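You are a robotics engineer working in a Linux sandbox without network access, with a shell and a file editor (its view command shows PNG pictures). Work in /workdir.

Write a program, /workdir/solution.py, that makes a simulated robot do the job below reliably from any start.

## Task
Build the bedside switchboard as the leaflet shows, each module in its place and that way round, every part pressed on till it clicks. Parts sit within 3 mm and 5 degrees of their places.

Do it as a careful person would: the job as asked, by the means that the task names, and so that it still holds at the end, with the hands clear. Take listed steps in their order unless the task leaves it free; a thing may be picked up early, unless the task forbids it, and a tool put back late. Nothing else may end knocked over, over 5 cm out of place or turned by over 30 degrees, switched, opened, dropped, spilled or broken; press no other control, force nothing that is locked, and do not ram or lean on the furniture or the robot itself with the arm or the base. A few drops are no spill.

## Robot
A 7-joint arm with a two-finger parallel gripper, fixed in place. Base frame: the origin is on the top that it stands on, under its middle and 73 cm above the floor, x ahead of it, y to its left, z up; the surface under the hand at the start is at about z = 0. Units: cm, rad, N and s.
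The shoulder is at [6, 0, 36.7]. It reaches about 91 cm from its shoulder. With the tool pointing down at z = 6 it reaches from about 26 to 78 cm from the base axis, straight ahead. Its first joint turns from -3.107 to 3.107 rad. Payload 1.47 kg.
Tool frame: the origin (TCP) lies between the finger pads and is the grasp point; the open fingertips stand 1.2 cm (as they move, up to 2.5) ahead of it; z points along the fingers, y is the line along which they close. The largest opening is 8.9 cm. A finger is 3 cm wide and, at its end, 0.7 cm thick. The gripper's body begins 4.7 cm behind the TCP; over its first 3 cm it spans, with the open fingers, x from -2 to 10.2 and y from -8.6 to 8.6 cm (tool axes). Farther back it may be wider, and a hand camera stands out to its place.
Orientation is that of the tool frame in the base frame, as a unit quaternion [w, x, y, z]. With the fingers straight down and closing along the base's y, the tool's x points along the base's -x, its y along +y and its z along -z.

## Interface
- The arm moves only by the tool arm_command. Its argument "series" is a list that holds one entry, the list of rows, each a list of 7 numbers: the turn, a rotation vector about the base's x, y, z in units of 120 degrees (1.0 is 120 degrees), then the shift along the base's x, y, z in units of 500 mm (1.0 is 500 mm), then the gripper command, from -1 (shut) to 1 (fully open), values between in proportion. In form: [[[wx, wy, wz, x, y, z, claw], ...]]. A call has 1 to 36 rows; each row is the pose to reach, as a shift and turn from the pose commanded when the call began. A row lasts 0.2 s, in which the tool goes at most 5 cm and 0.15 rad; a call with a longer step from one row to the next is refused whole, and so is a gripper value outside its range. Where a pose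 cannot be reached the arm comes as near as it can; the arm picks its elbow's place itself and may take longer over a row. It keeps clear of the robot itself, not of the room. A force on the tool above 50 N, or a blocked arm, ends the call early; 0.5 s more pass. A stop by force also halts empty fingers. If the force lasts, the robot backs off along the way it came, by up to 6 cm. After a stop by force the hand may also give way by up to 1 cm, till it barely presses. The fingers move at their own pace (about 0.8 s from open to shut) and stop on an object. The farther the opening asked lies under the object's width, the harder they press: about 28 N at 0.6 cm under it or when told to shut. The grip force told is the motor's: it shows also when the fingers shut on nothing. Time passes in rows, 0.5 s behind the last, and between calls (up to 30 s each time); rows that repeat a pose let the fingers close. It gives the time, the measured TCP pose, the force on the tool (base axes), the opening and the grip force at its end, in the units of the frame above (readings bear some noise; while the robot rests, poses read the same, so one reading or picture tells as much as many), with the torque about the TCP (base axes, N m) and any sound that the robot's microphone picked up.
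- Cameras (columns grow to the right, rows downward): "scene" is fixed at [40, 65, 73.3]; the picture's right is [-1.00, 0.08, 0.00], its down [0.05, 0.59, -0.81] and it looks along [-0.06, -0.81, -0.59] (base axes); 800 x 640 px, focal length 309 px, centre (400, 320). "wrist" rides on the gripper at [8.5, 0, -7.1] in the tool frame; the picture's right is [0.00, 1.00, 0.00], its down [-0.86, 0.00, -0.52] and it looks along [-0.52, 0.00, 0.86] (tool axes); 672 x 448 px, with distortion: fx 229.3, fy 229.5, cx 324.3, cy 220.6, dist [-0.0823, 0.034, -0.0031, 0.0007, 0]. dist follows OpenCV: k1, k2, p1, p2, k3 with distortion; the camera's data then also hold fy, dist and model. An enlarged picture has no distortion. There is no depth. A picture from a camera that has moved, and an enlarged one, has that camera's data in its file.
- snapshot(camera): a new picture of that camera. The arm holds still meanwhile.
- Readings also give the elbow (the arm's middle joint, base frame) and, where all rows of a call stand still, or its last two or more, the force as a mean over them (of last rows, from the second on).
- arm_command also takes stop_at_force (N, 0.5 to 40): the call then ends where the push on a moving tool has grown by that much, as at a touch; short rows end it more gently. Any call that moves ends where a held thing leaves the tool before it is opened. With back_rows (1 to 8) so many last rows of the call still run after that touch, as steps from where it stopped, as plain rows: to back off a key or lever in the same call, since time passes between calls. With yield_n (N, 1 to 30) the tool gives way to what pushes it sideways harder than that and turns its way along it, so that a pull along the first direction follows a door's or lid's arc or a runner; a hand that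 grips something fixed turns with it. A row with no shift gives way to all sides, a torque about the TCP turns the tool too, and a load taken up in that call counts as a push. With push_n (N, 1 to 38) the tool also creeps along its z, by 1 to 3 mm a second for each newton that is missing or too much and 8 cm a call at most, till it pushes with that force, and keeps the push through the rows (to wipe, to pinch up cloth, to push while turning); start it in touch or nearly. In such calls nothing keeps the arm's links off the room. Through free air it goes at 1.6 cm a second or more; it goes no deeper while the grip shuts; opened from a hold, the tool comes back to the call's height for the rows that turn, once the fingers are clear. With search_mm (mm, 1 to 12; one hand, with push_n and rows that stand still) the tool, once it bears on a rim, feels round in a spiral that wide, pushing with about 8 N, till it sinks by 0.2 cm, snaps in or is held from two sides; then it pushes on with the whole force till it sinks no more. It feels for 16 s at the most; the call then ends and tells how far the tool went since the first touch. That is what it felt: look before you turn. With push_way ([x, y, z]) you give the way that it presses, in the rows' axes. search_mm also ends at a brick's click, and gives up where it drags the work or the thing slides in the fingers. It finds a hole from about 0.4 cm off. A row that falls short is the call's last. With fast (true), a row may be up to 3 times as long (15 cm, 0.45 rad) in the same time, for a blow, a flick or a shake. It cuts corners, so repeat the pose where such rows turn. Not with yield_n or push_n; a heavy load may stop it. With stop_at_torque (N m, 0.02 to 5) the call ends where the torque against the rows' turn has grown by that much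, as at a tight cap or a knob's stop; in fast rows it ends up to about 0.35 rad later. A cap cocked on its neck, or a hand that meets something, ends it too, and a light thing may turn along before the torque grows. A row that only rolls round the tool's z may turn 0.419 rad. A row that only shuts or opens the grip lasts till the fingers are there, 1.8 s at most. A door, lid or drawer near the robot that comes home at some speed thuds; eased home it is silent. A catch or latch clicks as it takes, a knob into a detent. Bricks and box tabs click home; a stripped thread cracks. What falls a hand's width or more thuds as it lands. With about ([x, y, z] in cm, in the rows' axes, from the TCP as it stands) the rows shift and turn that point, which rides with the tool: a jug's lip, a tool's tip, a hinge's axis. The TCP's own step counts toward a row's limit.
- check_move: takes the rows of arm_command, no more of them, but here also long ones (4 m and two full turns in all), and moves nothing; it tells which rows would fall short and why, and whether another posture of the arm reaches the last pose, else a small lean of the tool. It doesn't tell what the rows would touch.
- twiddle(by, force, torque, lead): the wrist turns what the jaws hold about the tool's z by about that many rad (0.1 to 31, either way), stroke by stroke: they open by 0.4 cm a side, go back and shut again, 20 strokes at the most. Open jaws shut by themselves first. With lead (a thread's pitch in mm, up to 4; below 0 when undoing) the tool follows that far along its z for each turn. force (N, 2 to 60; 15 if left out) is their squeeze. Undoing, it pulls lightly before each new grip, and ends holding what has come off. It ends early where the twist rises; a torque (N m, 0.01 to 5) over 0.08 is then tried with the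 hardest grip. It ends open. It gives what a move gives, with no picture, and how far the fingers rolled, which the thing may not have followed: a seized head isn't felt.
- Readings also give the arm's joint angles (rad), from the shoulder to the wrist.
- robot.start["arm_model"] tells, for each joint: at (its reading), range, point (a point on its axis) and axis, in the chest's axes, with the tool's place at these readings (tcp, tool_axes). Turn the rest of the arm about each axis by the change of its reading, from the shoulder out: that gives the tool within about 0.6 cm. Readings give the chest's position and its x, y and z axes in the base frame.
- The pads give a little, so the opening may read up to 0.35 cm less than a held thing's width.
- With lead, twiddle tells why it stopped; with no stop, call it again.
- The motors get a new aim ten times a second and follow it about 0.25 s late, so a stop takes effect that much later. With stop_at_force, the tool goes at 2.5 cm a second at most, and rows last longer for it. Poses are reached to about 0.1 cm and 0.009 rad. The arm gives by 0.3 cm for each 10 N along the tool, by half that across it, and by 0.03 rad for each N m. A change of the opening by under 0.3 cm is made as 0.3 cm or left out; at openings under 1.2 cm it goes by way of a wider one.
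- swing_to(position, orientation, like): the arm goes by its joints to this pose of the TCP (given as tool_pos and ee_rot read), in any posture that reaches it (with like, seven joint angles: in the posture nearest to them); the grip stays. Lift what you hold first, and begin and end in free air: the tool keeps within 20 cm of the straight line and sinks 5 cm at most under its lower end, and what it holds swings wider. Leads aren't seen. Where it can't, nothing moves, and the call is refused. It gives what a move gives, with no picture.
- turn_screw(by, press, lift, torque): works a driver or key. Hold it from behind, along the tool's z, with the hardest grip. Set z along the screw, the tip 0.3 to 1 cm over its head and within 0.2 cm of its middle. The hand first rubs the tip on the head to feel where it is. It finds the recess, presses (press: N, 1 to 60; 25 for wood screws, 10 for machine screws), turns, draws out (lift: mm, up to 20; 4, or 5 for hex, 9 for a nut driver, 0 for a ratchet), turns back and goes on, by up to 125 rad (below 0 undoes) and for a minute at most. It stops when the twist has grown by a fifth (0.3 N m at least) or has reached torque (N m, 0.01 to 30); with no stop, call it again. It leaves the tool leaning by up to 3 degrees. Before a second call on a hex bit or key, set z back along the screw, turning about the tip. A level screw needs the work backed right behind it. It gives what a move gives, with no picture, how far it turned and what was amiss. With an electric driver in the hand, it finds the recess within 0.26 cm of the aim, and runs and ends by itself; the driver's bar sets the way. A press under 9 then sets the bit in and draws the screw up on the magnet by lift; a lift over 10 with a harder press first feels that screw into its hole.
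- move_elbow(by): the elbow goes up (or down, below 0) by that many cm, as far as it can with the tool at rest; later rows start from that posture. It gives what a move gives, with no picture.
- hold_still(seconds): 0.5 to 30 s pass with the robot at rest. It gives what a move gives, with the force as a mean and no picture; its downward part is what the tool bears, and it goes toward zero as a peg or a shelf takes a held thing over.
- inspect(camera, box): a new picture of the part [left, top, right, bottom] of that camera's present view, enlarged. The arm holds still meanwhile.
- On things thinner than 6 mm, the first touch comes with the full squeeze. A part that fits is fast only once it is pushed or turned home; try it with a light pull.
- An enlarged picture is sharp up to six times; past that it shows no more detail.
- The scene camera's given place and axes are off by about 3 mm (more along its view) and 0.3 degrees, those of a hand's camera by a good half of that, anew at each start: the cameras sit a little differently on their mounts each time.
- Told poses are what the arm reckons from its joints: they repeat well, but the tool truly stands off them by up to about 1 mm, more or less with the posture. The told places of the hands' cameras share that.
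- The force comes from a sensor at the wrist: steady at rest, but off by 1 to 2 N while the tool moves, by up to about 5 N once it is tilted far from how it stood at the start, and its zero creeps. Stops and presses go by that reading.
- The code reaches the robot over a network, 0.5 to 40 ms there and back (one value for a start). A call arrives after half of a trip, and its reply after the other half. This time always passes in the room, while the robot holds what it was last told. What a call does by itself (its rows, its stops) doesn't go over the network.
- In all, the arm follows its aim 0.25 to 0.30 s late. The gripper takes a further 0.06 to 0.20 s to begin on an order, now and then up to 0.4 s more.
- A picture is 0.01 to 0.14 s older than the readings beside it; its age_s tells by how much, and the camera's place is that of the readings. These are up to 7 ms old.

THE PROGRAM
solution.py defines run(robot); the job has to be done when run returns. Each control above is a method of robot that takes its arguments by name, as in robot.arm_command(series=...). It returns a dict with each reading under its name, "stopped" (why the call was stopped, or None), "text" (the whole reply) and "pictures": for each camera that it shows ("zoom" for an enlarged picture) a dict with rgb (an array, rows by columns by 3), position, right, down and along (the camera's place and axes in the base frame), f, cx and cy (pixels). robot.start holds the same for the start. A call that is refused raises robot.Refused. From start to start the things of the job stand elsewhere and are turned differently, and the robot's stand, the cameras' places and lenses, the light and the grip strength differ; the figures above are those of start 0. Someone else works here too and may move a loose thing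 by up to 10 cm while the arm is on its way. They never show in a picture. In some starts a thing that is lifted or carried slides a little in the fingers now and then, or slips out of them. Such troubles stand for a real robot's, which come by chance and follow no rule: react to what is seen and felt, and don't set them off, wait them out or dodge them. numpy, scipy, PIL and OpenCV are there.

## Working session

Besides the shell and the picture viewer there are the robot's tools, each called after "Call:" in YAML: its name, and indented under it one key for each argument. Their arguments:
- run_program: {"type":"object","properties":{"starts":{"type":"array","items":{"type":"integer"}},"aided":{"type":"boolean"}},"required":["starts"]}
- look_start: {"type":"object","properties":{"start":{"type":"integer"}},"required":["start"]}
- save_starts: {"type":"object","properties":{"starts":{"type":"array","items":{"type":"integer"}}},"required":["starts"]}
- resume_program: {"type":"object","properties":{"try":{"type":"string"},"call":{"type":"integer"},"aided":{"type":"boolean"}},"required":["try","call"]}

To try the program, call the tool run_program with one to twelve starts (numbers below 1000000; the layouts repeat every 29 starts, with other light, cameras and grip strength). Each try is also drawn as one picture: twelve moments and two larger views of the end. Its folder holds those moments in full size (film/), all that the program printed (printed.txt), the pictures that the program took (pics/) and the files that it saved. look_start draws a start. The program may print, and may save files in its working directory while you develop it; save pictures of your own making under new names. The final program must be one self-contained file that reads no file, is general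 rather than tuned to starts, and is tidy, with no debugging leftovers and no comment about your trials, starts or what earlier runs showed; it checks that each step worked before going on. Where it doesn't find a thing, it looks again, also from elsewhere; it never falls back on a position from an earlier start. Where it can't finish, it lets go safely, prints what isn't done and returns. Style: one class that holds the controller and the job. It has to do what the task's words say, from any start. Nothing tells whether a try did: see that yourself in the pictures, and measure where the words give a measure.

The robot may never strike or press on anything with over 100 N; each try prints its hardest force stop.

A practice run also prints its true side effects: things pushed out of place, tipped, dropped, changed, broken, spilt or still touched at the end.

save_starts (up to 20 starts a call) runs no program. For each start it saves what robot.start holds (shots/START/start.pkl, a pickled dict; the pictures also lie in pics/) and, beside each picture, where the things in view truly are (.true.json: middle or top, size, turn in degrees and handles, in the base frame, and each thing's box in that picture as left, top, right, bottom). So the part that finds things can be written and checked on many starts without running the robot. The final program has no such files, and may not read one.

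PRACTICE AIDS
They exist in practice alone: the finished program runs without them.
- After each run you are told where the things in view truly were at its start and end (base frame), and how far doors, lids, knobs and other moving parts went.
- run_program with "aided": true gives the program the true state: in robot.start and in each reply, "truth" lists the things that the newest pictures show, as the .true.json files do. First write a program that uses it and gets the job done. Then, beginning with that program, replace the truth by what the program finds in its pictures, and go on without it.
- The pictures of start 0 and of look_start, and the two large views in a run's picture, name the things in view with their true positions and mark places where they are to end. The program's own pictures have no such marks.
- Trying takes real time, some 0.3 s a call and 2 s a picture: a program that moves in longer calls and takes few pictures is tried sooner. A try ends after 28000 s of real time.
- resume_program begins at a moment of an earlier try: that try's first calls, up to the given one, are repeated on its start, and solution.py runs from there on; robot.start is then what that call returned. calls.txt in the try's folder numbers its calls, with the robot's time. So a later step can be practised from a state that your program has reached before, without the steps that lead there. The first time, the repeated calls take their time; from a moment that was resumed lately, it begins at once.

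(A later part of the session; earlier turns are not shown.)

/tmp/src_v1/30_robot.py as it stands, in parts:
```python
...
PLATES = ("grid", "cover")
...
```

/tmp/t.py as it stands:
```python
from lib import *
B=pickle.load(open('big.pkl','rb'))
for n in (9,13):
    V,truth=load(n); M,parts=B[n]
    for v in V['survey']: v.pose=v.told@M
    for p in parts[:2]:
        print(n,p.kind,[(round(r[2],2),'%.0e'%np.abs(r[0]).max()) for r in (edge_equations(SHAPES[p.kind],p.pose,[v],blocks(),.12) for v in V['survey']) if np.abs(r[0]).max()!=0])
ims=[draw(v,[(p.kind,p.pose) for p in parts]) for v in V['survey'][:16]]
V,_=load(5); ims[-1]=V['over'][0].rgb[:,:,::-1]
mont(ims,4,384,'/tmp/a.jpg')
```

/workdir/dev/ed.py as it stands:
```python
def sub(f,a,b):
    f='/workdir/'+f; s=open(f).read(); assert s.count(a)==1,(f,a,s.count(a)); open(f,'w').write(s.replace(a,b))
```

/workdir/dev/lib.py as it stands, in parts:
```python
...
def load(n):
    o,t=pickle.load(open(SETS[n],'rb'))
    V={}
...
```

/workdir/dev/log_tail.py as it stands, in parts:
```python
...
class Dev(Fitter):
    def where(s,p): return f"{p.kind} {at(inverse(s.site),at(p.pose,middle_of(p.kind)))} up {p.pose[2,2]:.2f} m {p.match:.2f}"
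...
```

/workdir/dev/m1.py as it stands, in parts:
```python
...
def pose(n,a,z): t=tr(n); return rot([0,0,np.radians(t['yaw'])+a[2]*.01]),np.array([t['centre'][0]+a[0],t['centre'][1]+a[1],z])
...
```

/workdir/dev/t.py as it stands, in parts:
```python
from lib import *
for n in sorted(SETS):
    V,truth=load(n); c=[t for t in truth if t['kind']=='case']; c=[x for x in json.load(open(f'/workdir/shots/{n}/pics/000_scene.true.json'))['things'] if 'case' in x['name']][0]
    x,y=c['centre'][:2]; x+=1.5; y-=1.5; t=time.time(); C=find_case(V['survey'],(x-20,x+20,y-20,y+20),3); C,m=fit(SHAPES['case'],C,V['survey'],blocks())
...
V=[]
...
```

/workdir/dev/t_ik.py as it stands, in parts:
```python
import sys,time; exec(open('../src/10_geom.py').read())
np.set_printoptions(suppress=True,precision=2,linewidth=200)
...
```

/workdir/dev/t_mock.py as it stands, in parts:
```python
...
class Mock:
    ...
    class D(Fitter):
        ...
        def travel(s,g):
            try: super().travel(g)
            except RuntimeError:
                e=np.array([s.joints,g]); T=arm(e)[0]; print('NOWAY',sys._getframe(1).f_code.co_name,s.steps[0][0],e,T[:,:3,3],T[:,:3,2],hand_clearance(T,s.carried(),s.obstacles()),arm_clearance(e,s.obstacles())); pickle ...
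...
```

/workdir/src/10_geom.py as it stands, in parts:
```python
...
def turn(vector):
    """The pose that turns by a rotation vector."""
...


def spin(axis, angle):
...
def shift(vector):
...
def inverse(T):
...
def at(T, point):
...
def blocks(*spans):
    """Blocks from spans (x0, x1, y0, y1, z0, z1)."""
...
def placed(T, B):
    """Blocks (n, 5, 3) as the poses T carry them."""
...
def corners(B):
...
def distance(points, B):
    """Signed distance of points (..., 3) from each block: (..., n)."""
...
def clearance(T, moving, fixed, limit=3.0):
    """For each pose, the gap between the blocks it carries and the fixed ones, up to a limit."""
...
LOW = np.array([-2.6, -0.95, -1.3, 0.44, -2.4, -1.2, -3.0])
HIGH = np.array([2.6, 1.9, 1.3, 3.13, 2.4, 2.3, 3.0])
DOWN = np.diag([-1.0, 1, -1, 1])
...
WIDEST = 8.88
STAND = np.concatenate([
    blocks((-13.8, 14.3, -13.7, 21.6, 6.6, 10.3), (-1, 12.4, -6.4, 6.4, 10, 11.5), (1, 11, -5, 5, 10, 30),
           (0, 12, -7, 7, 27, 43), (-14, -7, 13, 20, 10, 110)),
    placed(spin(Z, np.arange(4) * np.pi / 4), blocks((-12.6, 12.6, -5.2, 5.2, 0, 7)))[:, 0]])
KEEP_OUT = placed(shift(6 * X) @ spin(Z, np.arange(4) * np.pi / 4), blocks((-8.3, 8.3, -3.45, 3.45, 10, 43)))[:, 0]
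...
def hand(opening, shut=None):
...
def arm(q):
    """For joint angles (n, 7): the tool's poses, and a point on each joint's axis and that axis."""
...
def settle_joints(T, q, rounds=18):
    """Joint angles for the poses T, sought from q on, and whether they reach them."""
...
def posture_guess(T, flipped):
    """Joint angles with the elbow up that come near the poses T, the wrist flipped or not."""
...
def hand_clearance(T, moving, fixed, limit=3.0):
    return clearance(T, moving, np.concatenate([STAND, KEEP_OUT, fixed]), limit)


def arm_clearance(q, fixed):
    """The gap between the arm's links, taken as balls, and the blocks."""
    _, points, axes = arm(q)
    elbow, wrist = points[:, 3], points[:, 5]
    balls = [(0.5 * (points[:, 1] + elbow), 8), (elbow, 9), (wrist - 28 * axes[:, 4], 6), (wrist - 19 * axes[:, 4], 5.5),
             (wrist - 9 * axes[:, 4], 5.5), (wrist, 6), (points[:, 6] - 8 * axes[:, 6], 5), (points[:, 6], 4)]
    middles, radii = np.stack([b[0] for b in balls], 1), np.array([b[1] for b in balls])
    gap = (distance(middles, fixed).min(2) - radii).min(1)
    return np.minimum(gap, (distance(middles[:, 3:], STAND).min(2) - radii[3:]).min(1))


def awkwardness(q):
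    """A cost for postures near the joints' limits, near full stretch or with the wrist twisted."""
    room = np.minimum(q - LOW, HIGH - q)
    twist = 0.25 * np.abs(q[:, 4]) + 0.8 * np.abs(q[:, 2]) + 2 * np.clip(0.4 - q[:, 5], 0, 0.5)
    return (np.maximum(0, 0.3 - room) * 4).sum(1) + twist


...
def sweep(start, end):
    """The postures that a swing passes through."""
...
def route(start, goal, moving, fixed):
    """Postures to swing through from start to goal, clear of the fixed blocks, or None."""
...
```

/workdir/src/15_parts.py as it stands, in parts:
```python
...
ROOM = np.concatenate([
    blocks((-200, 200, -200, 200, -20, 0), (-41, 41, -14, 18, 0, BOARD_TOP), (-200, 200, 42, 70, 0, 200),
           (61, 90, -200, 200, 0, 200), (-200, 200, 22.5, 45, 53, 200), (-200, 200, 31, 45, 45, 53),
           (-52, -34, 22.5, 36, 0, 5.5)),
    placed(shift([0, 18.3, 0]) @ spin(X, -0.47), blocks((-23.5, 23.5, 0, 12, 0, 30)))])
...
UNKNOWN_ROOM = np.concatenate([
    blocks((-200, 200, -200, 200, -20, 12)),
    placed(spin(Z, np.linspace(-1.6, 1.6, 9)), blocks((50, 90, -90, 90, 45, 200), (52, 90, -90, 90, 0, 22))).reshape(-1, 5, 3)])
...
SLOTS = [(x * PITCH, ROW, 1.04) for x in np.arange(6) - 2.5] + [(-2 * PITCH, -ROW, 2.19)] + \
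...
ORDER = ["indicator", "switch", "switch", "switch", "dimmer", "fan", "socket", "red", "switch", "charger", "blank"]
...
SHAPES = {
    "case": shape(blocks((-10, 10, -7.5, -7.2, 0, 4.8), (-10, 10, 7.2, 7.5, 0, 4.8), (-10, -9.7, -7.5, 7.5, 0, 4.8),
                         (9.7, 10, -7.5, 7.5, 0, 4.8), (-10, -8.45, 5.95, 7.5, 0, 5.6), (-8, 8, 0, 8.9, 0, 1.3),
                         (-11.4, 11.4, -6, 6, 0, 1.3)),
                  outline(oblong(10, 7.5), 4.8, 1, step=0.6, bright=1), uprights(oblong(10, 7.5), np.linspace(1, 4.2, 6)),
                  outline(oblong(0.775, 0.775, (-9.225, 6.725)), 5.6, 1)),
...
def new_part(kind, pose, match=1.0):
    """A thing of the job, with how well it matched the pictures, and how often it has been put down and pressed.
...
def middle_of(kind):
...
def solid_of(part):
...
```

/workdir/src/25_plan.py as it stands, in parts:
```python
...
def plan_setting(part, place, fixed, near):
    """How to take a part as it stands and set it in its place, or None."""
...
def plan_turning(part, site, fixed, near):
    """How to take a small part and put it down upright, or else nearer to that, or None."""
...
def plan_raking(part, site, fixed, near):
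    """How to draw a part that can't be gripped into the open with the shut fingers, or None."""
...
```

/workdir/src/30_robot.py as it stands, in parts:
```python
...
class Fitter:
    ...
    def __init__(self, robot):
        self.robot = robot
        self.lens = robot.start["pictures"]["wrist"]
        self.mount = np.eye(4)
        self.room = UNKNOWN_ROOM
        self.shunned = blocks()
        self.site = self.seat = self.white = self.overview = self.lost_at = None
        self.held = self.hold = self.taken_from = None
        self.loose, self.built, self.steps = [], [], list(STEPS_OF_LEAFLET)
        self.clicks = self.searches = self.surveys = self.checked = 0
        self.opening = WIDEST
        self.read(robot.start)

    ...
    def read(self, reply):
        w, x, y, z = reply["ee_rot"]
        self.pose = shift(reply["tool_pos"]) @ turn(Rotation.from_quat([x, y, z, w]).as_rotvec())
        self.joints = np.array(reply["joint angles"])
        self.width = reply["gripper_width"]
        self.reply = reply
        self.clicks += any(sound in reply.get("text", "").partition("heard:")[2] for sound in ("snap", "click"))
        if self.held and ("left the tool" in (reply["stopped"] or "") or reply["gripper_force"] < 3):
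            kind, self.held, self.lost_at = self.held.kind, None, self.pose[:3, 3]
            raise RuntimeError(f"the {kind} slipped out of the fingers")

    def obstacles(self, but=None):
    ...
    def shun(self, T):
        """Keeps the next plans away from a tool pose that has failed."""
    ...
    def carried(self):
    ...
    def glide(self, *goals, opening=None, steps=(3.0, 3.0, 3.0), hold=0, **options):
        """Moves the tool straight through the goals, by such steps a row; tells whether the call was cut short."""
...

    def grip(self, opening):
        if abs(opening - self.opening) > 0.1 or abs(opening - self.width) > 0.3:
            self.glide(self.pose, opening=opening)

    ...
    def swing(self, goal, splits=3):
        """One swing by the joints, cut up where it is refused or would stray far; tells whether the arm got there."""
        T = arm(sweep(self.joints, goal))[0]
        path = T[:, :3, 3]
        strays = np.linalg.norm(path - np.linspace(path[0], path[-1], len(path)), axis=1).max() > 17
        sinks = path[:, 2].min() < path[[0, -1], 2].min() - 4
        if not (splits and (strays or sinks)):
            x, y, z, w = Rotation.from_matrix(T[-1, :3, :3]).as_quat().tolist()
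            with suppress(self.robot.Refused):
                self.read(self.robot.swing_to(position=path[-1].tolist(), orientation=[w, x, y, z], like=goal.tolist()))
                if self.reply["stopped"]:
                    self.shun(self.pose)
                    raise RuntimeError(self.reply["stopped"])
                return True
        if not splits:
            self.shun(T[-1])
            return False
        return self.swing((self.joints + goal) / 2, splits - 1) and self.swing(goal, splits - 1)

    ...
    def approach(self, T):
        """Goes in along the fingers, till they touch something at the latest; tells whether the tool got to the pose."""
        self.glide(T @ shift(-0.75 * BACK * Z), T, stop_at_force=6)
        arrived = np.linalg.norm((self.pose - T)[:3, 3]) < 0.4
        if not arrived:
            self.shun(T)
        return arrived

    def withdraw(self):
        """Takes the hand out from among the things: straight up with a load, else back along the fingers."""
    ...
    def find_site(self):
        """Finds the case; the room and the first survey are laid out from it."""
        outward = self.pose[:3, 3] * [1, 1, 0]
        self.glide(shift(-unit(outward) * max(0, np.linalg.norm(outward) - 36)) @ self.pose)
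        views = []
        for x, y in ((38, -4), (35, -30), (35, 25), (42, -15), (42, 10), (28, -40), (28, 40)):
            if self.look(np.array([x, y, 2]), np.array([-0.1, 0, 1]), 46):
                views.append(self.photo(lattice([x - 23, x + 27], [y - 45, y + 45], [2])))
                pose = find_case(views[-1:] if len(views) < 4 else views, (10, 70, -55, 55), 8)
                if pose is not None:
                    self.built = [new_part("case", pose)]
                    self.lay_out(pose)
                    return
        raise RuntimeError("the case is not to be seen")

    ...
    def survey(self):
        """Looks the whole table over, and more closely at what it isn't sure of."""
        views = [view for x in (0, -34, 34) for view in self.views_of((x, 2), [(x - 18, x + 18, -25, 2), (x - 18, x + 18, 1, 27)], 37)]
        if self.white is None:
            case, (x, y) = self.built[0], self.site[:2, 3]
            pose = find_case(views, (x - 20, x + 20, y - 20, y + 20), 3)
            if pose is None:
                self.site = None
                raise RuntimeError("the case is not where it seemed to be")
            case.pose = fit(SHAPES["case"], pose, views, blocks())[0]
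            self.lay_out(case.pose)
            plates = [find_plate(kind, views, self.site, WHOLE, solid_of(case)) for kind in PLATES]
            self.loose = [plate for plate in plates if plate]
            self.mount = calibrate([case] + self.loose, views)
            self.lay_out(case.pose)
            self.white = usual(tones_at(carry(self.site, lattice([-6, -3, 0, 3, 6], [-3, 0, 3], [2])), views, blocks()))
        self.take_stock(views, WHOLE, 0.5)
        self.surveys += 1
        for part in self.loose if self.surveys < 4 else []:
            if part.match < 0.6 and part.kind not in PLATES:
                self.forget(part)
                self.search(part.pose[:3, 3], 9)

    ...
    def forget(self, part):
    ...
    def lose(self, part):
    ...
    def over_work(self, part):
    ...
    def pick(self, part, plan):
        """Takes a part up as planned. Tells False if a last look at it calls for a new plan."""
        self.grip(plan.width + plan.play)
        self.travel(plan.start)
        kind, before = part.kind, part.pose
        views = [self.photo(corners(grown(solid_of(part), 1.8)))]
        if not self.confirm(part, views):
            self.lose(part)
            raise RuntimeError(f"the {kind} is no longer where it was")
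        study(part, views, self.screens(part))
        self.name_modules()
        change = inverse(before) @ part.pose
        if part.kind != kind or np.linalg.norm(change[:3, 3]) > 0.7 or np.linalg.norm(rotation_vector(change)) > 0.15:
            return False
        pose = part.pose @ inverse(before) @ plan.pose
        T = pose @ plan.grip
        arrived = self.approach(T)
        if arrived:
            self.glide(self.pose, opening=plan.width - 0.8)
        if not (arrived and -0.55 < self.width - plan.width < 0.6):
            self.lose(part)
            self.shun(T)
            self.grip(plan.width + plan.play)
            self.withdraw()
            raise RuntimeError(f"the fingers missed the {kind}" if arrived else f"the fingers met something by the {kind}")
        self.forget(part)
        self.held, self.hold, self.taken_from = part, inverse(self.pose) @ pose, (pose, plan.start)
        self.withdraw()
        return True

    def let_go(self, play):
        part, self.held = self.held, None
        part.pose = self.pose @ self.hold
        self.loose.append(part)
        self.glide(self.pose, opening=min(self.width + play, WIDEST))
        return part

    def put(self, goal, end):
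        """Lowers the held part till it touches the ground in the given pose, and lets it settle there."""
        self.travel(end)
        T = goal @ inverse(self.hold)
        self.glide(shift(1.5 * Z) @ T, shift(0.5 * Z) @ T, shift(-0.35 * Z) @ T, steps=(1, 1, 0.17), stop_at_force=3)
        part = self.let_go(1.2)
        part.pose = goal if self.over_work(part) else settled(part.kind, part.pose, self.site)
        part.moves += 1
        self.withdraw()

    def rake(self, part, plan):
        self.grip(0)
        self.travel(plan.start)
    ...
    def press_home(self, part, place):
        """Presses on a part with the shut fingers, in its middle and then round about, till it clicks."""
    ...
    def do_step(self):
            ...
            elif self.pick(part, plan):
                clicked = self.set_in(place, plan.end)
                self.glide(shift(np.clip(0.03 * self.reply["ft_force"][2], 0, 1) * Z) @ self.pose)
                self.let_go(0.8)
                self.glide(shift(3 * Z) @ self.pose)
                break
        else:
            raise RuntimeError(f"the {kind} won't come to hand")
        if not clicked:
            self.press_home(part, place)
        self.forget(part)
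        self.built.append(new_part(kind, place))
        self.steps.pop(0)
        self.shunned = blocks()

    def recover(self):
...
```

```bash
cd /workdir/dev; sed -i "s|c=\[t for t in truth if t\['kind'\]=='case'\]; c=\[x for x in json.load(open(f'/workdir/shots/{n}/pics/000_scene.true.json'))\['things'\] if 'case' in x\['name'\]\]\[0\]|B=pickle.load(open('big.pkl','rb'))[n][1][0].pose; c=dict(centre=B[:3,3],yaw=np.degrees(heading(B)))|" t.py; python3 t.py
```

```text
0 [ 0.3  -0.11] 0.0 0.57 0.8
3 [0.01 0.1 ] -0.2 0.67 0.8
4 [-0.01 -0.16] 0.0 0.6 0.8
5 [-0.06  0.04] 0.1 0.73 0.8
7 [ 0.02 -0.05] -0.2 0.79 0.8
8 [0.05 0.04] -0.2 0.74 0.9
9 [0.03 0.01] 0.1 0.74 0.8
10 [ 0.04 -0.07] -0.0 0.65 0.9
12 [ 0.1  -0.23] 0.0 0.54 0.9
13 [ 0.02 -0.21] 0.1 0.71 0.9
16 [-0.01 -0.02] 0.2 0.69 0.9
19 [0.28 0.08] -0.1 0.6 0.9
[ 35.59 -32.88   1.79] -179.85374016712854
```

```bash
cd /workdir/dev; python3 - <<'EOF'
from ed import sub
sub('src/30_robot.py','''                self.site = None
                raise''','''                self.site, self.room, self.searches = None, UNKNOWN_ROOM, self.searches + 1
                raise''')
sub('src/30_robot.py','''        for x, y in ((38, -4), (35, -30), (35, 25), (42, -15), (42, 10), (28, -40), (28, 40)):''','''        for x, y in np.roll([(38, -4), (35, -30), (35, 25), (42, -15), (42, 10), (28, -40), (28, 40)], -self.searches, 0):''')
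EOF
grep -h -A1 "REFUSED" ../runs/01[5-9]*/log.txt | grep -v "^--" | cut -c1-260 | sed 's/the arm found no way there that keeps clear of the robot itself//' | head -50; grep -c REFUSED ../runs/01[5-9]*/log.txt
```

```text
157 swing_to travel<put<rearrange REFUSED it found no way there; nothing moved
158 256.9 travel<put<rearrange  [26.24 15.99 15.44] w 3.99 F [-0.3 -0.1  0.5]   
186 swing_to travel<put<rearrange REFUSED it found no way there; nothing moved
187 315.7 travel<put<rearrange  [-39.02   7.7    8.84] w 4.51 F [-0.4  0.2 -0.3]   
215 swing_to travel<put<rearrange REFUSED it found no way there; nothing moved
216 362.1 travel<put<rearrange  [-19.4   14.63  11.61] w 4.48 F [-0.4  0.1 -0.2]   
262 swing_to travel<put<rearrange REFUSED it found no way there; nothing moved
263 441.8 travel<put<rearrange  [-40.01   8.99   9.15] w 4.48 F [-0.5  0.2 -0.2]   
   swing_to travel<put<rearrange REFUSED it found no way there; nothing moved
294 476.4 travel<put<rearrange  [ 3.2  16.9  15.99] w 4.48 F [-0.2  0.3  0.4]   
   swing_to travel<put<rearrange REFUSED it found no way there; nothing moved
199 322.4 travel<put<rearrange  [29.74 14.95 16.01] w 3.99 F [-0.2  0.3  0.6]   
   swing_to travel<hover<set_in REFUSED it found no way there; nothing moved
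   swing_to travel<hover<set_in REFUSED it found no way there; nothing moved
557 897.5 travel<hover<set_in  [-13.42   2.21  26.57] w 1.85 F [-0.2 -0.7 -0.1] dq 0.12  
   swing_to travel<put<rearrange REFUSED it found no way there; nothing moved
239 383.6 travel<put<rearrange  [-32.9   10.33   9.66] w 4.46 F [-0.7  0.6 -0.5]   
   swing_to travel<put<rearrange REFUSED it found no way there; nothing moved
   swing_to travel<put<rearrange REFUSED it found no way there; nothing moved
584 939.1 travel<put<rearrange  [13.66  9.77 15.45] w 1.84 F [-0.1  0.5  0.1]   
   swing_to travel<put<rearrange REFUSED it found no way there; nothing moved
585 940.2 travel<put<rearrange  [17.61 11.94 15.07] w 1.84 F [0.5 0.4 0.3]   
   swing_to travel<put<rearrange REFUSED it found no way there; nothing moved
205 326.6 travel<put<rearrange  [-21.25  14.5   13.21] w 4.48 F [-0.3  0.2 -0.2] dq 0.10  
   swing_to travel<look<views_of REFUSED it found no way there; nothing moved
36 31.9 travel<look<views_of  [30.79  0.07 26.67] w 8.87 F [ 0.2 -0.2 -0.1]   
   swing_to travel<look<views_of REFUSED it found no way there; nothing moved
37 33.1 travel<look<views_of  [35.23 -3.01 27.83] w 8.87 F [0.2 0.2 0.1]   
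   swing_to travel<look<views_of REFUSED it found no way there; nothing moved
38 34.0 travel<look<views_of  [37.25 -4.28 28.22] w 8.87 F [ 0.6 -0.1 -0.2]   
   swing_to travel<look<views_of REFUSED it found no way there; nothing moved
39 36.3 travel<look<views_of  [-5.48  6.27 29.16] w 8.87 F [0.7 0.2 0. ]   
   swing_to travel<look<views_of REFUSED it found no way there; nothing moved
69 58.7 travel<look<views_of  [30.85  0.01 26.62] w 8.87 F [ 0.  -0.6 -0.3]   
   swing_to travel<look<views_of REFUSED it found no way there; nothing moved
70 59.9 travel<look<views_of  [35.25 -3.   27.87] w 8.87 F [ 0.4  0.3 -0.1]   
   swing_to travel<look<views_of REFUSED it found no way there; nothing moved
71 60.8 travel<look<views_of  [37.2  -4.22 28.27] w 8.87 F [ 0.2  0.  -0.1]   
   swing_to travel<look<views_of REFUSED it found no way there; nothing moved
72 63.1 travel<look<views_of  [-5.55  6.19 29.13] w 8.87 F [ 0.4  0.  -0.5]   
   swing_to travel<look<views_of REFUSED it found no way there; nothing moved
102 87.1 travel<look<views_of  [31.68 -0.85 26.67] w 8.87 F [ 0.1  0.4 -0.1]   
   swing_to travel<look<views_of REFUSED it found no way there; nothing moved
103 88.2 travel<look<views_of  [35.8  -3.51 27.6 ] w 8.87 F [ 0.1 -0.4 -0.2]   
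   swing_to travel<look<views_of REFUSED it found no way there; nothing moved
   swing_to travel<look<views_of REFUSED it found no way there; nothing moved
104 91.3 travel<look<views_of  [-5.31  6.31 29.17] w 8.87 F [-0.2  0.  -0.4]   
   swing_to travel<look<views_of REFUSED it found no way there; nothing moved
134 116.9 travel<look<views_of  [31.62 -0.76 26.76] w 8.87 F [ 0.2  0.4 -0.5]   
   swing_to travel<look<views_of REFUSED it found no way there; nothing moved
../runs/015_start0/log.txt:0
../runs/015_start10/log.txt:0
../runs/015_start4/log.txt:1
../runs/015_start8/log.txt:3
../runs/017_start3/log.txt:1
../runs/017_start4/log.txt:3
../runs/017_start7/log.txt:4
../runs/017_start8/log.txt:1
../runs/018_start1/log.txt:40
../runs/018_start2/log.txt:0
../runs/018_start5/log.txt:0
../runs/018_start9/log.txt:0
../runs/019_start1/log.txt:32
../runs/019_start2/log.txt:2
../runs/019_start5/log.txt:0
../runs/019_start9/log.txt:12
```

```bash
cd /workdir/dev; cat > t.py <<'EOF'
from lib import *
import re
seen=set()
for f in sorted(glob.glob('/workdir/runs/019*/log.txt')):
    L=open(f).read().split('\n')
    for i,l in enumerate(L):
        if 'REFUSED' in l and '[' in l:
            a,b=[np.array(x.split(),float) for x in re.findall(r'\[([^\]]*)\]',l)[:2]]
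            key=tuple(np.round(np.r_[a,b],1))
            if key in seen: continue
            seen.add(key)
            Q=sweep(a,b); T,pts,ax=arm(Q); sh,el,wr=pts[:,1],pts[:,3],pts[:,5]
            pole=np.array([-10.5,16.5])
            def d(p): return np.linalg.norm(p[...,:2]-pole,axis=-1)
            ua=np.min([d(sh+s*(el-sh)) for s in np.linspace(0,1,9)],0); fa=np.min([d(el+s*(wr-el)) for s in np.linspace(0,1,9)],0)
            print(f[-14:-8],a.round(1),b.round(1),'ua %.0f %.0f %.0f fa %.0f %.0f %.0f'%(ua[0],ua.min(),ua[-1],fa[0],fa.min(),fa[-1]),'hand %.1f'%hand_clearance(T,hand(8),blocks(),9).min(),L[i+1][9:90] if 'CHECK' in L[i+1] else '')
EOF
python3 t.py
```

```text
start1 [-0.   0.3 -0.   2.1 -0.6  1.4  1.7] [-1.3 -0.8 -0.   2.8  0.3  1.1  2.6] ua 23 12 12 fa 34 12 12 hand 3.8 every row is in reach
start1 [-0.7 -0.2 -0.   2.4 -0.1  1.3  2.2] [-1.3 -0.8 -0.   2.8  0.3  1.1  2.6] ua 21 12 12 fa 21 12 12 hand 3.8 every row is in reach
start1 [-1.  -0.5 -0.   2.6  0.1  1.2  2.4] [-1.3 -0.8 -0.   2.8  0.3  1.1  2.6] ua 14 12 12 fa 14 12 12 hand 3.8 every row is in reach
start1 [-1.2 -0.6  0.   2.7  0.2  1.2  2.5] [-1.3 -0.8 -0.   2.8  0.3  1.1  2.6] ua 12 12 12 fa 12 12 12 hand 3.8 every row is in reach
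start1 [-1.2 -0.5  0.   2.2  0.3  1.4  2.8] [-1.3 -0.8 -0.   2.8  0.3  1.1  2.6] ua 16 12 12 fa 16 12 12 hand 3.8 every row is in reach
start1 [-1.3 -0.6 -0.   2.5  0.3  1.3  2.7] [-1.3 -0.8 -0.   2.8  0.3  1.1  2.6] ua 14 12 12 fa 14 12 12 hand 3.8 every row is in reach
start1 [-1.3 -0.6 -0.   2.5  0.3  1.3  2.7] [-1.3 -0.7 -0.   2.7  0.3  1.2  2.7] ua 14 13 13 fa 14 13 13 hand 6.5 every row is in reach
start1 [-1.3 -0.6 -0.   2.5  0.3  1.3  2.7] [-1.3 -0.7 -0.   2.6  0.3  1.2  2.7] ua 14 13 13 fa 14 13 13 hand 7.9 every row is in reach
start1 [-1.3 -0.6 -0.   2.5  0.3  1.3  2.7] [-1.6 -0.7 -0.   2.8  0.4  1.2  2.8] ua 14 14 17 fa 14 14 17 hand 5.1 every row is in reach
start1 [-1.3 -0.6 -0.   2.5  0.3  1.3  2.7] [-1.4 -0.6 -0.   2.6  0.4  1.2  2.8] ua 14 14 15 fa 14 14 15 hand 7.3 every row is in reach
start1 [-1.3 -0.6 -0.   2.6  0.3  1.2  2.8] [-1.4 -0.6 -0.   2.6  0.4  1.2  2.8] ua 14 14 15 fa 14 14 15 hand 7.3 every row is in reach
start1 [-1.3 -0.6 -0.   2.6  0.3  1.2  2.8] [-1.4 -0.6 -0.   2.6  0.3  1.2  2.8] ua 14 14 15 fa 14 14 15 hand 7.8 every row is in reach
start1 [-1.3 -0.6 -0.   2.6  0.3  1.2  2.8] [-1.4 -0.6 -0.   2.4  0.3  1.4  2.8] ua 14 14 14 fa 14 14 14 hand 8.3 every row is in reach
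start1 [-1.3 -0.6 -0.   2.6  0.3  1.2  2.8] [-1.4 -0.6 -0.   2.5  0.3  1.3  2.8] ua 14 14 14 fa 14 14 14 hand 8.3 every row is in reach
start1 [-1.3 -0.6 -0.   2.6  0.3  1.2  2.8] [-1.4 -0.6 -0.   2.6  0.3  1.3  2.8] ua 14 14 14 fa 14 14 14 hand 8.3 every row is in reach
start1 [-0.1  0.   0.   2.3 -0.6  1.3  1.2] [-1.3 -0.8 -0.   2.8  0.3  1.1  2.6] ua 23 11 13 fa 28 11 13 hand 3.4 every row is in reach
start1 [-0.7 -0.4  0.   2.6 -0.1  1.2  1.9] [-1.3 -0.8 -0.   2.8  0.3  1.1  2.6] ua 17 11 13 fa 17 11 13 hand 3.4 every row is in reach
start1 [-1.  -0.6  0.   2.7  0.1  1.2  2.3] [-1.3 -0.8 -0.   2.8  0.3  1.1  2.6] ua 12 11 13 fa 12 11 13 hand 3.4 every row is in reach
start1 [-1.  -0.6  0.   2.7  0.1  1.2  2.3] [-1.2 -0.7  0.   2.8  0.2  1.2  2.5] ua 12 11 11 fa 12 11 11 hand 6.7 every row is in reach
start1 [-0.9 -0.7  0.   2.5 -0.   1.5  2.2] [-1.3 -1.  -0.   2.7  0.2  1.3  2.8] ua 10 9 11 fa 10 9 11 hand 2.1 every row is in reach
start1 [-0.9 -0.7  0.   2.5 -0.   1.5  2.2] [-1.1 -0.8  0.   2.6  0.1  1.4  2.5] ua 10 9 9 fa 10 9 9 hand 6.0 every row is in reach
start1 [-1.  -0.7  0.   2.6  0.   1.4  2.4] [-1.1 -0.8  0.   2.6  0.1  1.4  2.5] ua 9 9 9 fa 9 9 9 hand 6.0 would fall short: row 1 (row 1: the arm would meet the robot's body; short by 1.5
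start1 [-1.  -0.7  0.   2.6  0.   1.4  2.4] [-1.1 -0.8  0.   2.6  0.   1.4  2.4] ua 9 9 9 fa 9 9 9 hand 7.2 would fall short: row 1 (row 1: the arm would meet the robot's body; short by 0.7
start1 [-1.2 -0.6  0.   2.4  0.2  1.5  2.7] [-1.3 -0.8  0.   2.6  0.2  1.4  2.6] ua 13 11 11 fa 13 11 11 hand 4.7 every row is in reach
start1 [-1.2 -0.6  0.   2.4  0.2  1.5  2.7] [-1.2 -0.7  0.   2.5  0.2  1.4  2.6] ua 13 12 12 fa 13 12 12 hand 7.5 every row is in reach
start1 [-1.2 -0.6  0.   2.4  0.2  1.5  2.7] [-1.2 -0.7  0.   2.4  0.2  1.4  2.6] ua 13 12 12 fa 13 12 12 hand 8.8 every row is in reach
start1 [-1.2 -0.6  0.   2.4  0.2  1.5  2.7] [-1.2 -0.7  0.   2.4  0.2  1.4  2.7] ua 13 12 12 fa 13 12 12 hand 9.0 every row is in reach
start2 [ 0.9  1.1  0.   0.8 -0.2  1.5 -0.7] [ 0.8  1.4  0.   0.4  0.2  1.9 -1.5] ua 23 23 23 fa 34 34 38 hand 9.0 every row is in reach
start2 [ 0.7  1.3  0.2  0.5  0.1  1.9 -1.5] [ 0.8  1.6  0.   0.6  0.8  2.  -2.4] ua 23 23 23 fa 38 38 38 hand 9.0 every row is in reach
start9 [ 1.4  0.6  0.   1.8 -0.1  1.4  1.5] [ 2.   0.9  0.   1.6 -0.5  1.5  2.8] ua 19 9 9 fa 20 10 10 hand 9.0 every row is in reach
start9 [ 1.7  0.8  0.   1.7 -0.3  1.4  2.1] [ 2.   0.9  0.   1.6 -0.5  1.5  2.8] ua 14 9 9 fa 15 10 10 hand 9.0 every row is in reach
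start9 [ 1.8  0.9  0.   1.6 -0.4  1.4  2.4] [ 2.   0.9  0.   1.6 -0.5  1.5  2.8] ua 12 9 9 fa 13 10 10 hand 9.0 every row is in reach
start9 [ 1.8  0.9  0.   1.6 -0.4  1.4  2.4] [ 1.9  0.9  0.   1.6 -0.5  1.5  2.6] ua 12 10 10 fa 13 12 12 hand 9.0 every row is in reach
start9 [ 1.7  0.9 -0.   1.4 -0.7  1.2  2.4] [ 2.1  1.1  0.   1.3 -0.7  1.6  3. ] ua 14 5 5 fa 16 8 8 hand 9.0 every row is in reach
start9 [ 1.7  0.9 -0.   1.4 -0.7  1.2  2.4] [ 1.9  1.  -0.   1.4 -0.7  1.4  2.7] ua 14 10 10 fa 16 12 12 hand 9.0 every row is in reach
start9 [ 1.8  1.  -0.   1.4 -0.7  1.3  2.6] [ 1.9  1.  -0.   1.4 -0.7  1.4  2.7] ua 12 10 10 fa 14 12 12 hand 9.0 every row is in reach
start9 [ 1.8  1.  -0.   1.4 -0.7  1.3  2.6] [ 1.9  1.  -0.   1.4 -0.7  1.3  2.6] ua 12 11 11 fa 14 13 13 hand 9.0 every row is in reach
start9 [ 1.8  1.  -0.   1.5 -0.7  1.2  2.5] [ 2.1  1.1  0.   1.3 -0.7  1.6  3. ] ua 12 5 5 fa 14 8 8 hand 9.0 every row is in reach
start9 [ 1.8  1.  -0.   1.5 -0.7  1.2  2.5] [ 2.   1.  -0.   1.4 -0.7  1.4  2.7] ua 12 9 9 fa 14 11 11 hand 9.0 every row is in reach
start9 [ 1.8  1.  -0.   1.5 -0.7  1.2  2.5] [ 1.9  1.  -0.   1.5 -0.7  1.3  2.6] ua 12 10 10 fa 14 12 12 hand 9.0 every row is in reach
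start9 [ 1.8  1.  -0.   1.5 -0.7  1.2  2.5] [ 1.9  1.  -0.   1.5 -0.7  1.3  2.5] ua 12 11 11 fa 14 13 13 hand 9.0 every row is in reach
```

```bash
cd /workdir/dev; python3 - <<'EOF'
from ed import sub
sub('src/10_geom.py','''    gap = (distance(middles, fixed).min(2) - radii).min(1)
    return np.minimum(gap, (distance(middles[:, 3:], STAND).min(2) - radii[3:]).min(1))


def awkwardness(q):
    """A cost for postures near the joints' limits, near full stretch or with the wrist twisted."""
    room = np.minimum(q - LOW, HIGH - q)
    twist = 0.25 * np.abs(q[:, 4]) + 0.8 * np.abs(q[:, 2]) + 2 * np.clip(0.4 - q[:, 5], 0, 0.5)
    return (np.maximum(0, 0.3 - room) * 4).sum(1) + twist
''','''    gap = np.minimum((distance(middles, fixed).min(2) - radii).min(1), distance(elbow, POLE)[:, 0] - 4.5)
    return np.minimum(gap, (distance(middles[:, 3:], STAND).min(2) - radii[3:]).min(1))


def awkwardness(q):
    """A cost for postures near the joints' limits, with the elbow near the pole or with the wrist twisted."""
    room = np.minimum(q - LOW, HIGH - q)
    twist = 0.25 * np.abs(q[:, 4]) + 0.8 * np.abs(q[:, 2]) + 2 * np.clip(0.4 - q[:, 5], 0, 0.5)
    return (np.maximum(0, 0.3 - room) * 4).sum(1) + twist + 0.3 * np.maximum(0, 11.5 - distance(arm(q)[1][:, 3], POLE)[:, 0])
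''')
sub('src/10_geom.py','''STAND = np.concatenate([
    blocks((-13.8, 14.3, -13.7, 21.6, 6.6, 10.3), (-1, 12.4, -6.4, 6.4, 10, 11.5), (1, 11, -5, 5, 10, 30),
           (0, 12, -7, 7, 27, 43), (-14, -7, 13, 20, 10, 110)),
    placed(''','''POLE = blocks((-14, -7, 13, 20, 10, 110))
STAND = np.concatenate([
    blocks((-13.8, 14.3, -13.7, 21.6, 6.6, 10.3), (-1, 12.4, -6.4, 6.4, 10, 11.5), (1, 11, -5, 5, 10, 30), (0, 12, -7, 7, 27, 43)),
    POLE, placed(''')
sub('src/30_robot.py','''        """One swing by the joints, cut up where it is refused or would stray far; tells whether the arm got there."""''',
'''        """One swing by the joints, cut up where it is refused or would stray far; tells whether the arm got there.

        A short piece that is still refused is done as a glide.
        """''')
sub('src/30_robot.py','''        if not splits:
            self.shun(T[-1])
            return False
''','''        if not splits:
            self.glide(T[len(T) // 2], T[-1])
            return self.arrived(T[-1]) and np.abs(self.joints - goal).max() < 0.5
''')
sub('src/30_robot.py','''    def grip(self, opening):
''','''    def arrived(self, T):
        """Tells whether the tool is at a pose; if not, that pose is shunned."""
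        there = np.linalg.norm((self.pose - T)[:3, 3]) < 0.4
        if not there:
            self.shun(T)
        return there

    def grip(self, opening):
''')
sub('src/30_robot.py','''        arrived = np.linalg.norm((self.pose - T)[:3, 3]) < 0.4
        if not arrived:
            self.shun(T)
        return arrived

    def withdraw''','''        return self.arrived(T)

    def withdraw''')
sub('src/30_robot.py','''        self.held, self.hold, self.taken_from = part, inverse(self.pose) @ pose, (pose, plan.start)
        self.withdraw()
        return True
''','''        self.held, self.hold, self.taken_from = part, inverse(self.pose) @ pose, (pose, plan.start)
        if kind not in PLATES and self.over_work(part) and self.depth_in_grid() > 0.25:
            self.ease_out()
        self.withdraw()
        return True

    def depth_in_grid(self):
        return 1.4 - corners(placed(inverse(self.seat) @ self.pose @ self.hold, SHAPES[self.held.kind].blocks))[:, 2].min()

    def ease_out(self):
        """Draws the held part out of a slot, rocking it and pulling no harder than it takes, so that the grid stays on."""
        for force in (5, 5, 8, 12, 18, 25):
            T = self.pose @ self.hold
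            across = T[:3, 0] * np.sign(T[:3, 0] @ self.seat[:3, 0])
            squaring = np.cross(across, self.seat[:3, 0]) * (across @ self.seat[:3, 0] > 0.95)
            pivot = np.append(T[:2, 3], self.seat[2, 3] + 1)
            rocked = shift(pivot) @ turn(squaring + np.outer([0.05, -0.05, 0], self.seat[:3, 1])) @ shift(-pivot) @ self.pose
            self.glide(*rocked, steps=[0.15] * 3, push_n=force, push_way=[0, 0, 1], yield_n=2)
            if self.depth_in_grid() < -0.2:
                return
        self.lose(self.let_go(0.8))
        raise RuntimeError("a part is stuck in the grid")
''')
sub('src/30_robot.py','''        self.clicks += any(sound in reply.get("text", "").partition("heard:")[2] for sound in ("snap", "click"))
''','''        heard = reply.get("text", "").partition("heard:")[2]
        self.clicks += "snap" in heard or "click" in heard
        self.popped |= "pop" in heard
''')
sub('src/30_robot.py','''        self.opening = WIDEST
        self.read(robot.start)''','''        self.opening, self.popped = WIDEST, False
        self.read(robot.start)''')
EOF
grep -n "pop\|HEARD" ../runs/01[5-9]*/log.txt | sed 's/.*HEARD//; s/STOP.*//' | sort | uniq -c
```

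```text
      1  pop 
    111  snap 
      2  thud 
```

```bash
cd /workdir/dev; python3 - <<'EOF'
from ed import sub
sub('src/30_robot.py','''        if not clicked:
            self.press_home(part, place)
        self.forget(part)
        self.built.append(new_part(kind, place))
        self.steps.pop(0)
        self.shunned = blocks()
''','''        if self.popped or not clicked:
            self.press_home(part, place)
        self.forget(part)
        self.built.append(new_part(kind, place))
        self.steps.pop(0)
        self.shunned = blocks()
        if self.popped:
            self.popped = False
            self.press_home(new_part("grid", self.seat), self.seat)
''')
EOF
cat > t_slot.py <<'EOF'
from lib import *
W=pickle.load(open('world.pkl','rb')); rng=np.random.default_rng(int(sys.argv[1])); near=np.array([0,-.5,0,2.6,0,1,0.]); res={}
for it in range(int(sys.argv[2])):
    n=rng.choice(sorted(W)); site,parts,F=W[n]; room=placed(site,ROOM); seat=site@shift(5.9*Z)
    k=rng.choice([0,1,2,3,4,5,7,8,9,10]); kind=ORDER[k]
    built=[parts[0],new_part('grid',seat)]+[new_part(ORDER[j],seat@shift([*SLOTS[j][:2],-.8])) for j in range(k)]
    work=np.concatenate([solid_of(p) for p in built]); holes=blocks(*[(x-h,x+h,y-2.05,y+2.05,0,1) for x,y,h in SLOTS[k:]])
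    j=k if rng.random()<.5 else rng.choice([j for j in range(k,11) if j!=6]); mode=rng.choice(['end','end','lean','in'])
    s=rng.choice([-1,1])
    if mode=='end': a=rng.uniform(.3,.7); T=shift([SLOTS[j][0],SLOTS[j][1]+s*2.25,1.4])@spin(X,-s*a)@shift([0,-s*2.25,-2.2])@shift([0,0,0]); T=shift([0,s*rng.uniform(0,.5),0])@T
    elif mode=='lean': T=shift([SLOTS[j][0],SLOTS[j][1],1.0])@spin(Y,s*.17)@shift(-.6*Z)
    else: T=shift([*SLOTS[j][:2],-.7])
    if mode=='in' and j==k: continue
    p=new_part(kind,seat@T); fixed=np.concatenate([room,work]); t=time.time()
    place=seat@shift([*SLOTS[k][:2],-.8])
    how='set' if plan_setting(p,place,fixed,near) else 'turn' if plan_turning(p,site,fixed,near) else 'rake' if plan_raking(p,site,fixed,near) else 'NONE'
    res[mode,how]=res.get((mode,how),0)+1
    if how in('rake','NONE'): print(n,kind,k,j,mode,s,how,round(time.time()-t,1))
print(res)
EOF
timeout 550 python3 t_slot.py 0 90
```

```text
13 dimmer 4 4 end -1 NONE 1.5
{(np.str_('end'), 'turn'): 45, (np.str_('in'), 'set'): 11, (np.str_('lean'), 'turn'): 19, (np.str_('end'), 'NONE'): 1}
```

```bash
cd /workdir/dev; cat > drop_tail.py <<'EOF'


class Dropper(Dev):
    def __init__(s,robot):
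        super().__init__(robot)
        s.rng=np.random.default_rng(int(robot.start['pictures']['scene']['rgb'].sum())+SEED); s.last=None
    def hover(s,T,near):
        key=(s.held.kind,len(s.steps)) if s.held else None
        if key and key!=s.last: s.last=key; s.todo=int(s.rng.random()<DROPS.get(key[0],DROPS['module']))
        if key and s.todo>0:
            s.todo-=1
            goal=settle_joints(T[None],near[None])[0][0]
            stops=route(s.joints,goal,s.carried(),s.obstacles())
            qs=np.concatenate([sweep(a,b) for a,b in zip([s.joints]+list(stops),stops)])
            d=np.linalg.norm((arm(qs)[0]-T)[:,:2,3],axis=1); want=s.rng.uniform(0,20 if key[0] in PLATES else 7)
            i=int(np.argmax(d<want)) if (d<want).any() else len(qs)-1
            s.travel(qs[i]); say('DROP',key[0],at(inverse(s.site),at(s.pose@s.hold,middle_of(key[0]))))
            s.glide(s.pose,opening=s.width+1.5)
        super().hover(T,near)
    def account_for_parts(s):
        lost=s.lost_at is not None
        super().account_for_parts()
        if lost:
            for p in s.loose:
                if not hasattr(p,'told'): say('   FOUND',s.where(p),err(s.robot,p.kind,p.pose))
        for p in s.loose: p.told=1
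def run(robot):
    spy=Spy(robot); f=spy.f=Dropper(spy)
    try: f.work()
    except Exception: say(traceback.format_exc()); print(traceback.format_exc()[-600:])
    print('sim',round(f.reply['time']),'calls',spy.n)
SEED=2; DROPS=dict(grid=0,cover=0.3,knob=0.5,module=0.6)
EOF
timeout 560 python3 t_mock.py | grep -v "^('" | tail -40
```

```text
 [ 31.15 -38.24   9.68]] [[ 0.12 -0.04 -0.99]
 [ 0.07  0.11 -0.99]] [0.49 3.  ] [ 2.41 17.89]
the arm finds no way
NOWAY put knob [[ 0.74 -0.06 -0.74  3.    2.26 -0.11 -1.95]
 [ 0.51  0.35 -0.01  2.34  0.23  0.53 -2.32]] [[22.27 -6.72  9.22]
 [42.67 21.66  9.68]] [[ 0.12 -0.04 -0.99]
 [-0.11  0.07 -0.99]] [0.49 3.  ] [ 2.42 16.63]
the arm finds no way
NOWAY put knob [[ 0.74 -0.05 -0.75  2.99  2.3  -0.11 -1.96]
 [ 0.31  0.23 -0.01  2.54  0.22  0.47 -2.52]] [[22.26 -6.76  9.22]
 [40.68 11.65  9.68]] [[ 0.12 -0.05 -0.99]
 [-0.11  0.07 -0.99]] [0.46 3.  ] [ 2.44 14.36]
the arm finds no way
NOWAY pick knob [[ 0.59 -0.07 -0.62  2.98  2.4  -0.12 -2.09]
 [-1.41 -0.09  0.66  2.98 -2.4  -0.14  2.11]] [[21.65 -6.53  9.43]
 [21.63 -6.56  9.68]] [[ 0.12 -0.05 -0.99]
 [ 0.12 -0.06 -0.99]] [0.6 0.6] [1.83 1.9 ]
the arm finds no way
the switchboard is built
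7 calls 433 sim 615 cpu 35
the switchboard is built
8 calls 356 sim 499 cpu 17
  raked
the switchboard is built
9 calls 367 sim 507 cpu 23
the switchboard is built
10 calls 406 sim 574 cpu 18
the switchboard is built
12 calls 416 sim 578 cpu 19
the switchboard is built
13 calls 387 sim 553 cpu 21
the switchboard is built
16 calls 405 sim 564 cpu 18
NOWAY put knob [[ 0.93  0.41 -0.85  2.68 -2.37 -0.58 -0.36]
 [ 1.23  0.45  0.01  2.21 -0.59  0.46  1.77]] [[20.96  7.92  9.39]
 [23.84 45.48  9.72]] [[-0.25  0.07 -0.97]
 [ 0.26 -0.   -0.97]] [2.03 3.  ] [ 9.07 14.26]
the arm finds no way
the switchboard is built
19 calls 412 sim 579 cpu 21
```

```bash
cd /workdir/dev; python3 - <<'EOF'
from ed import sub
sub('src/10_geom.py','''    return clearance(T, moving, np.concatenate([STAND, KEEP_OUT, fixed]), limit)''','''    """The gap to the blocks and the stand. The zone that the robot keeps clear round its column is a margin in itself."""
    return np.minimum(clearance(T, moving, np.concatenate([STAND, fixed]), limit), 8 * clearance(T, moving, KEEP_OUT, limit / 8))''')
EOF
timeout 560 python3 t_mock.py 0 3 7 19 | grep -v "^('" | tail -40
```

```text
 [ 31.15 -38.24   9.68]] [[ 0.12 -0.04 -0.99]
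 [ 0.07  0.11 -0.99]] [0.49 3.  ] [ 2.41 17.89]
the arm finds no way
NOWAY put knob [[ 0.74 -0.06 -0.74  3.    2.26 -0.11 -1.95]
 [ 0.51  0.35 -0.01  2.34  0.23  0.53 -2.32]] [[22.27 -6.72  9.22]
 [42.67 21.66  9.68]] [[ 0.12 -0.04 -0.99]
 [-0.11  0.07 -0.99]] [0.49 3.  ] [ 2.42 16.63]
the arm finds no way
NOWAY put knob [[ 0.74 -0.05 -0.75  2.99  2.3  -0.11 -1.96]
 [ 0.31  0.23 -0.01  2.54  0.22  0.47 -2.52]] [[22.26 -6.76  9.22]
 [40.68 11.65  9.68]] [[ 0.12 -0.05 -0.99]
 [-0.11  0.07 -0.99]] [0.46 3.  ] [ 2.44 14.36]
the arm finds no way
NOWAY put knob [[ 0.72 -0.1  -0.7   3.04  2.09 -0.1  -1.89]
 [ 0.65  0.2  -0.02  2.59  0.31  0.42 -2.28]] [[22.3  -6.6   9.22]
 [34.67 21.65  9.68]] [[ 0.13 -0.02 -0.99]
 [-0.11  0.07 -0.99]] [0.6 3. ] [ 2.35 12.07]
the arm finds no way
NOWAY rake knob [[ 0.7  -0.11 -0.71  3.02  2.23 -0.12 -2.06]
 [-1.01  0.18 -0.01  2.73  0.43  0.85 -1.42]] [[ 21.66  -6.48   9.43]
 [ 20.46 -13.03   8.75]] [[ 0.13 -0.02 -0.99]
 [ 0.    0.61 -0.8 ]] [1.43 1.47] [1.71 9.16]
the arm finds no way
NOWAY rake knob [[ 0.7  -0.11 -0.71  3.02  2.23 -0.12 -2.06]
 [ 0.21 -0.06  0.01  3.1  -1.23  0.68  0.89]] [[21.66 -6.48  9.43]
 [21.36 -5.81  8.76]] [[ 0.13 -0.02 -0.99]
 [ 0.   -0.61 -0.8 ]] [1.43 1.98] [1.71 1.8 ]
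the arm finds no way
  raked
  raked
  raked
the switchboard is built
7 calls 446 sim 646 cpu 82
NOWAY pick knob [[ 0.52 -0.35 -0.    2.76 -0.    0.73 -1.05]
 [ 1.5  -0.08 -0.66  2.98  2.4  -0.14 -2.07]] [[32.97 15.47 21.  ]
 [21.13  7.92  9.65]] [[-0.    0.   -1.  ]
 [ 0.11  0.06 -0.99]] [3.   1.14] [7.73 1.5 ]
the arm finds no way
the switchboard is built
19 calls 402 sim 567 cpu 21
```

```bash
cd /workdir/dev; sed -i "s/            try: super().travel(g)/            if awkwardness(g[None])[0]>2.2: print('   awk',sys._getframe(1).f_code.co_name,s.steps[0][0],awkwardness(g[None]),g,arm(g[None])[0][0,:3,3])\n            try: super().travel(g)/" t_mock.py; timeout 560 python3 t_mock.py | grep "awk\|calls" | cut -c1-150
```

```text
   awk pick knob [3.56] [ 0.8   0.35 -0.95  2.61 -2.4  -0.43 -0.03] [30.04  1.33  9.68]
0 calls 389 sim 558 cpu 18
   awk pick switch [2.32] [-0.36  0.68  0.    2.89  0.2  -1.16  0.12] [ 38.94 -17.63   8.65]
3 calls 373 sim 526 cpu 17
   awk pick knob [3.56] [ 1.05  0.36 -0.95  2.6  -2.4  -0.43  0.72] [29.12  7.3   9.68]
4 calls 365 sim 524 cpu 16
5 calls 377 sim 523 cpu 13
   awk pick knob [3.69] [ 0.69 -0.12 -0.72  3.    2.31 -0.14 -2.11] [21.66 -6.5   9.68]
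   awk put knob [3.69] [ 0.69 -0.12 -0.72  3.    2.31 -0.14 -2.11] [21.66 -6.5   9.68]
   awk pick knob [3.98] [ 0.65 -0.09 -0.7   2.98  2.4  -0.14 -2.16] [21.65 -6.52  9.68]
   awk put knob [3.98] [ 0.65 -0.09 -0.7   2.98  2.4  -0.14 -2.16] [21.65 -6.52  9.68]
   awk pick knob [3.97] [ 0.64 -0.09 -0.69  2.98  2.4  -0.14 -2.14] [21.65 -6.52  9.68]
   awk put knob [3.97] [ 0.64 -0.09 -0.69  2.98  2.4  -0.14 -2.14] [21.65 -6.52  9.68]
   awk pick knob [3.93] [ 0.61 -0.09 -0.65  2.98  2.4  -0.14 -2.09] [21.65 -6.53  9.68]
   awk put knob [3.93] [ 0.61 -0.09 -0.65  2.98  2.4  -0.14 -2.09] [21.65 -6.53  9.68]
   awk pick knob [3.22] [ 0.73 -0.15 -0.73  3.04  2.17 -0.15 -1.99] [21.66 -6.48  9.68]
   awk put knob [3.22] [ 0.73 -0.15 -0.73  3.04  2.17 -0.15 -1.99] [21.66 -6.48  9.68]
   awk pick knob [3.59] [ 1.15  0.33 -0.99  2.64 -2.4  -0.41 -0.68] [27.44  8.32  9.68]
7 calls 446 sim 646 cpu 83
8 calls 356 sim 499 cpu 16
9 calls 367 sim 507 cpu 20
10 calls 406 sim 574 cpu 16
12 calls 416 sim 578 cpu 19
13 calls 387 sim 553 cpu 20
16 calls 405 sim 564 cpu 16
   awk pick knob [3.93] [ 1.5  -0.08 -0.66  2.98  2.4  -0.14 -2.07] [21.13  7.92  9.65]
   awk pick knob [3.54] [ 1.06  0.48 -0.93  2.61 -2.4  -0.65 -0.52] [22.25  7.86  9.72]
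19 calls 402 sim 567 cpu 22
```

```bash
cd /workdir/dev; cat > t.py <<'EOF'
from lib import *
W=pickle.load(open('world.pkl','rb')); site,parts,F=W[0]; fixed=placed(site,ROOM)
for r in (26,28,30,32):
    T=shift([r,1.3,4.68])@DOWN; T=T[None]
    for fl in (False,True):
        g=posture_guess(T,fl); q,ok=settle_joints(T,g); q2,ok2=settle_joints(shift(5*Z)@T,q,8)
        print(r,fl,g,q,ok,arm_clearance(q,fixed),awkwardness(q),q2,ok2)
EOF
python3 t.py
```

```text
26 False [[0.06 0.21 0.   3.03 3.14 0.1  0.06]] [[ 0.05  0.34  0.25  2.73  2.4  -0.12  1.03]] [ True] [9.] [3.] [[-0.83  0.27  1.13  2.75  2.4  -0.36  0.99]] [ True]
26 True [[ 0.06  0.36  0.    2.64 -3.14 -0.14  0.06]] [[ 0.08  0.34 -0.25  2.73 -2.4  -0.12 -0.9 ]] [ True] [9.] [3.] [[ 0.96  0.27 -1.13  2.75 -2.4  -0.36 -0.86]] [ True]
28 False [[0.06 0.23 0.   2.97 3.14 0.06 0.06]] [[-0.05  0.38  0.32  2.65  2.4  -0.17  0.99]] [ True] [11.] [3.06] [[-0.75  0.31  1.03  2.68  2.4  -0.4   0.96]] [ True]
28 True [[ 0.06  0.39  0.    2.57 -3.14 -0.17  0.06]] [[ 0.17  0.38 -0.32  2.65 -2.4  -0.17 -0.87]] [ True] [11.] [3.06] [[ 0.87  0.31 -1.03  2.68 -2.4  -0.4  -0.84]] [ True]
30 False [[0.05 0.25 0.   2.9  3.14 0.02 0.05]] [[-0.13  0.42  0.38  2.58  2.4  -0.23  0.95]] [ True] [13.] [3.1] [[-0.69  0.35  0.95  2.61  2.4  -0.43  0.92]] [ True]
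30 True [[ 0.05  0.42  0.    2.51 -3.14 -0.21  0.05]] [[ 0.24  0.42 -0.38  2.58 -2.4  -0.23 -0.84]] [ True] [13.] [3.1] [[ 0.8   0.35 -0.95  2.61 -2.4  -0.43 -0.82]] [ True]
32 False [[ 0.05  0.28  0.    2.84  0.    0.02 -3.09]] [[ 0.03  0.24 -0.02  2.94 -0.13 -0.04 -3.  ]] [ True] [6.48] [2.57] [[ 0.51 -0.06 -0.5   2.98 -0.14  0.21 -3.  ]] [ True]
32 True [[ 0.05  0.46  0.    2.43 -3.14 -0.25  0.05]] [[ 0.29  0.46 -0.42  2.51 -2.4  -0.28 -0.81]] [ True] [13.98] [3.14] [[ 0.75  0.4  -0.9   2.53 -2.4  -0.46 -0.79]] [ True]
```

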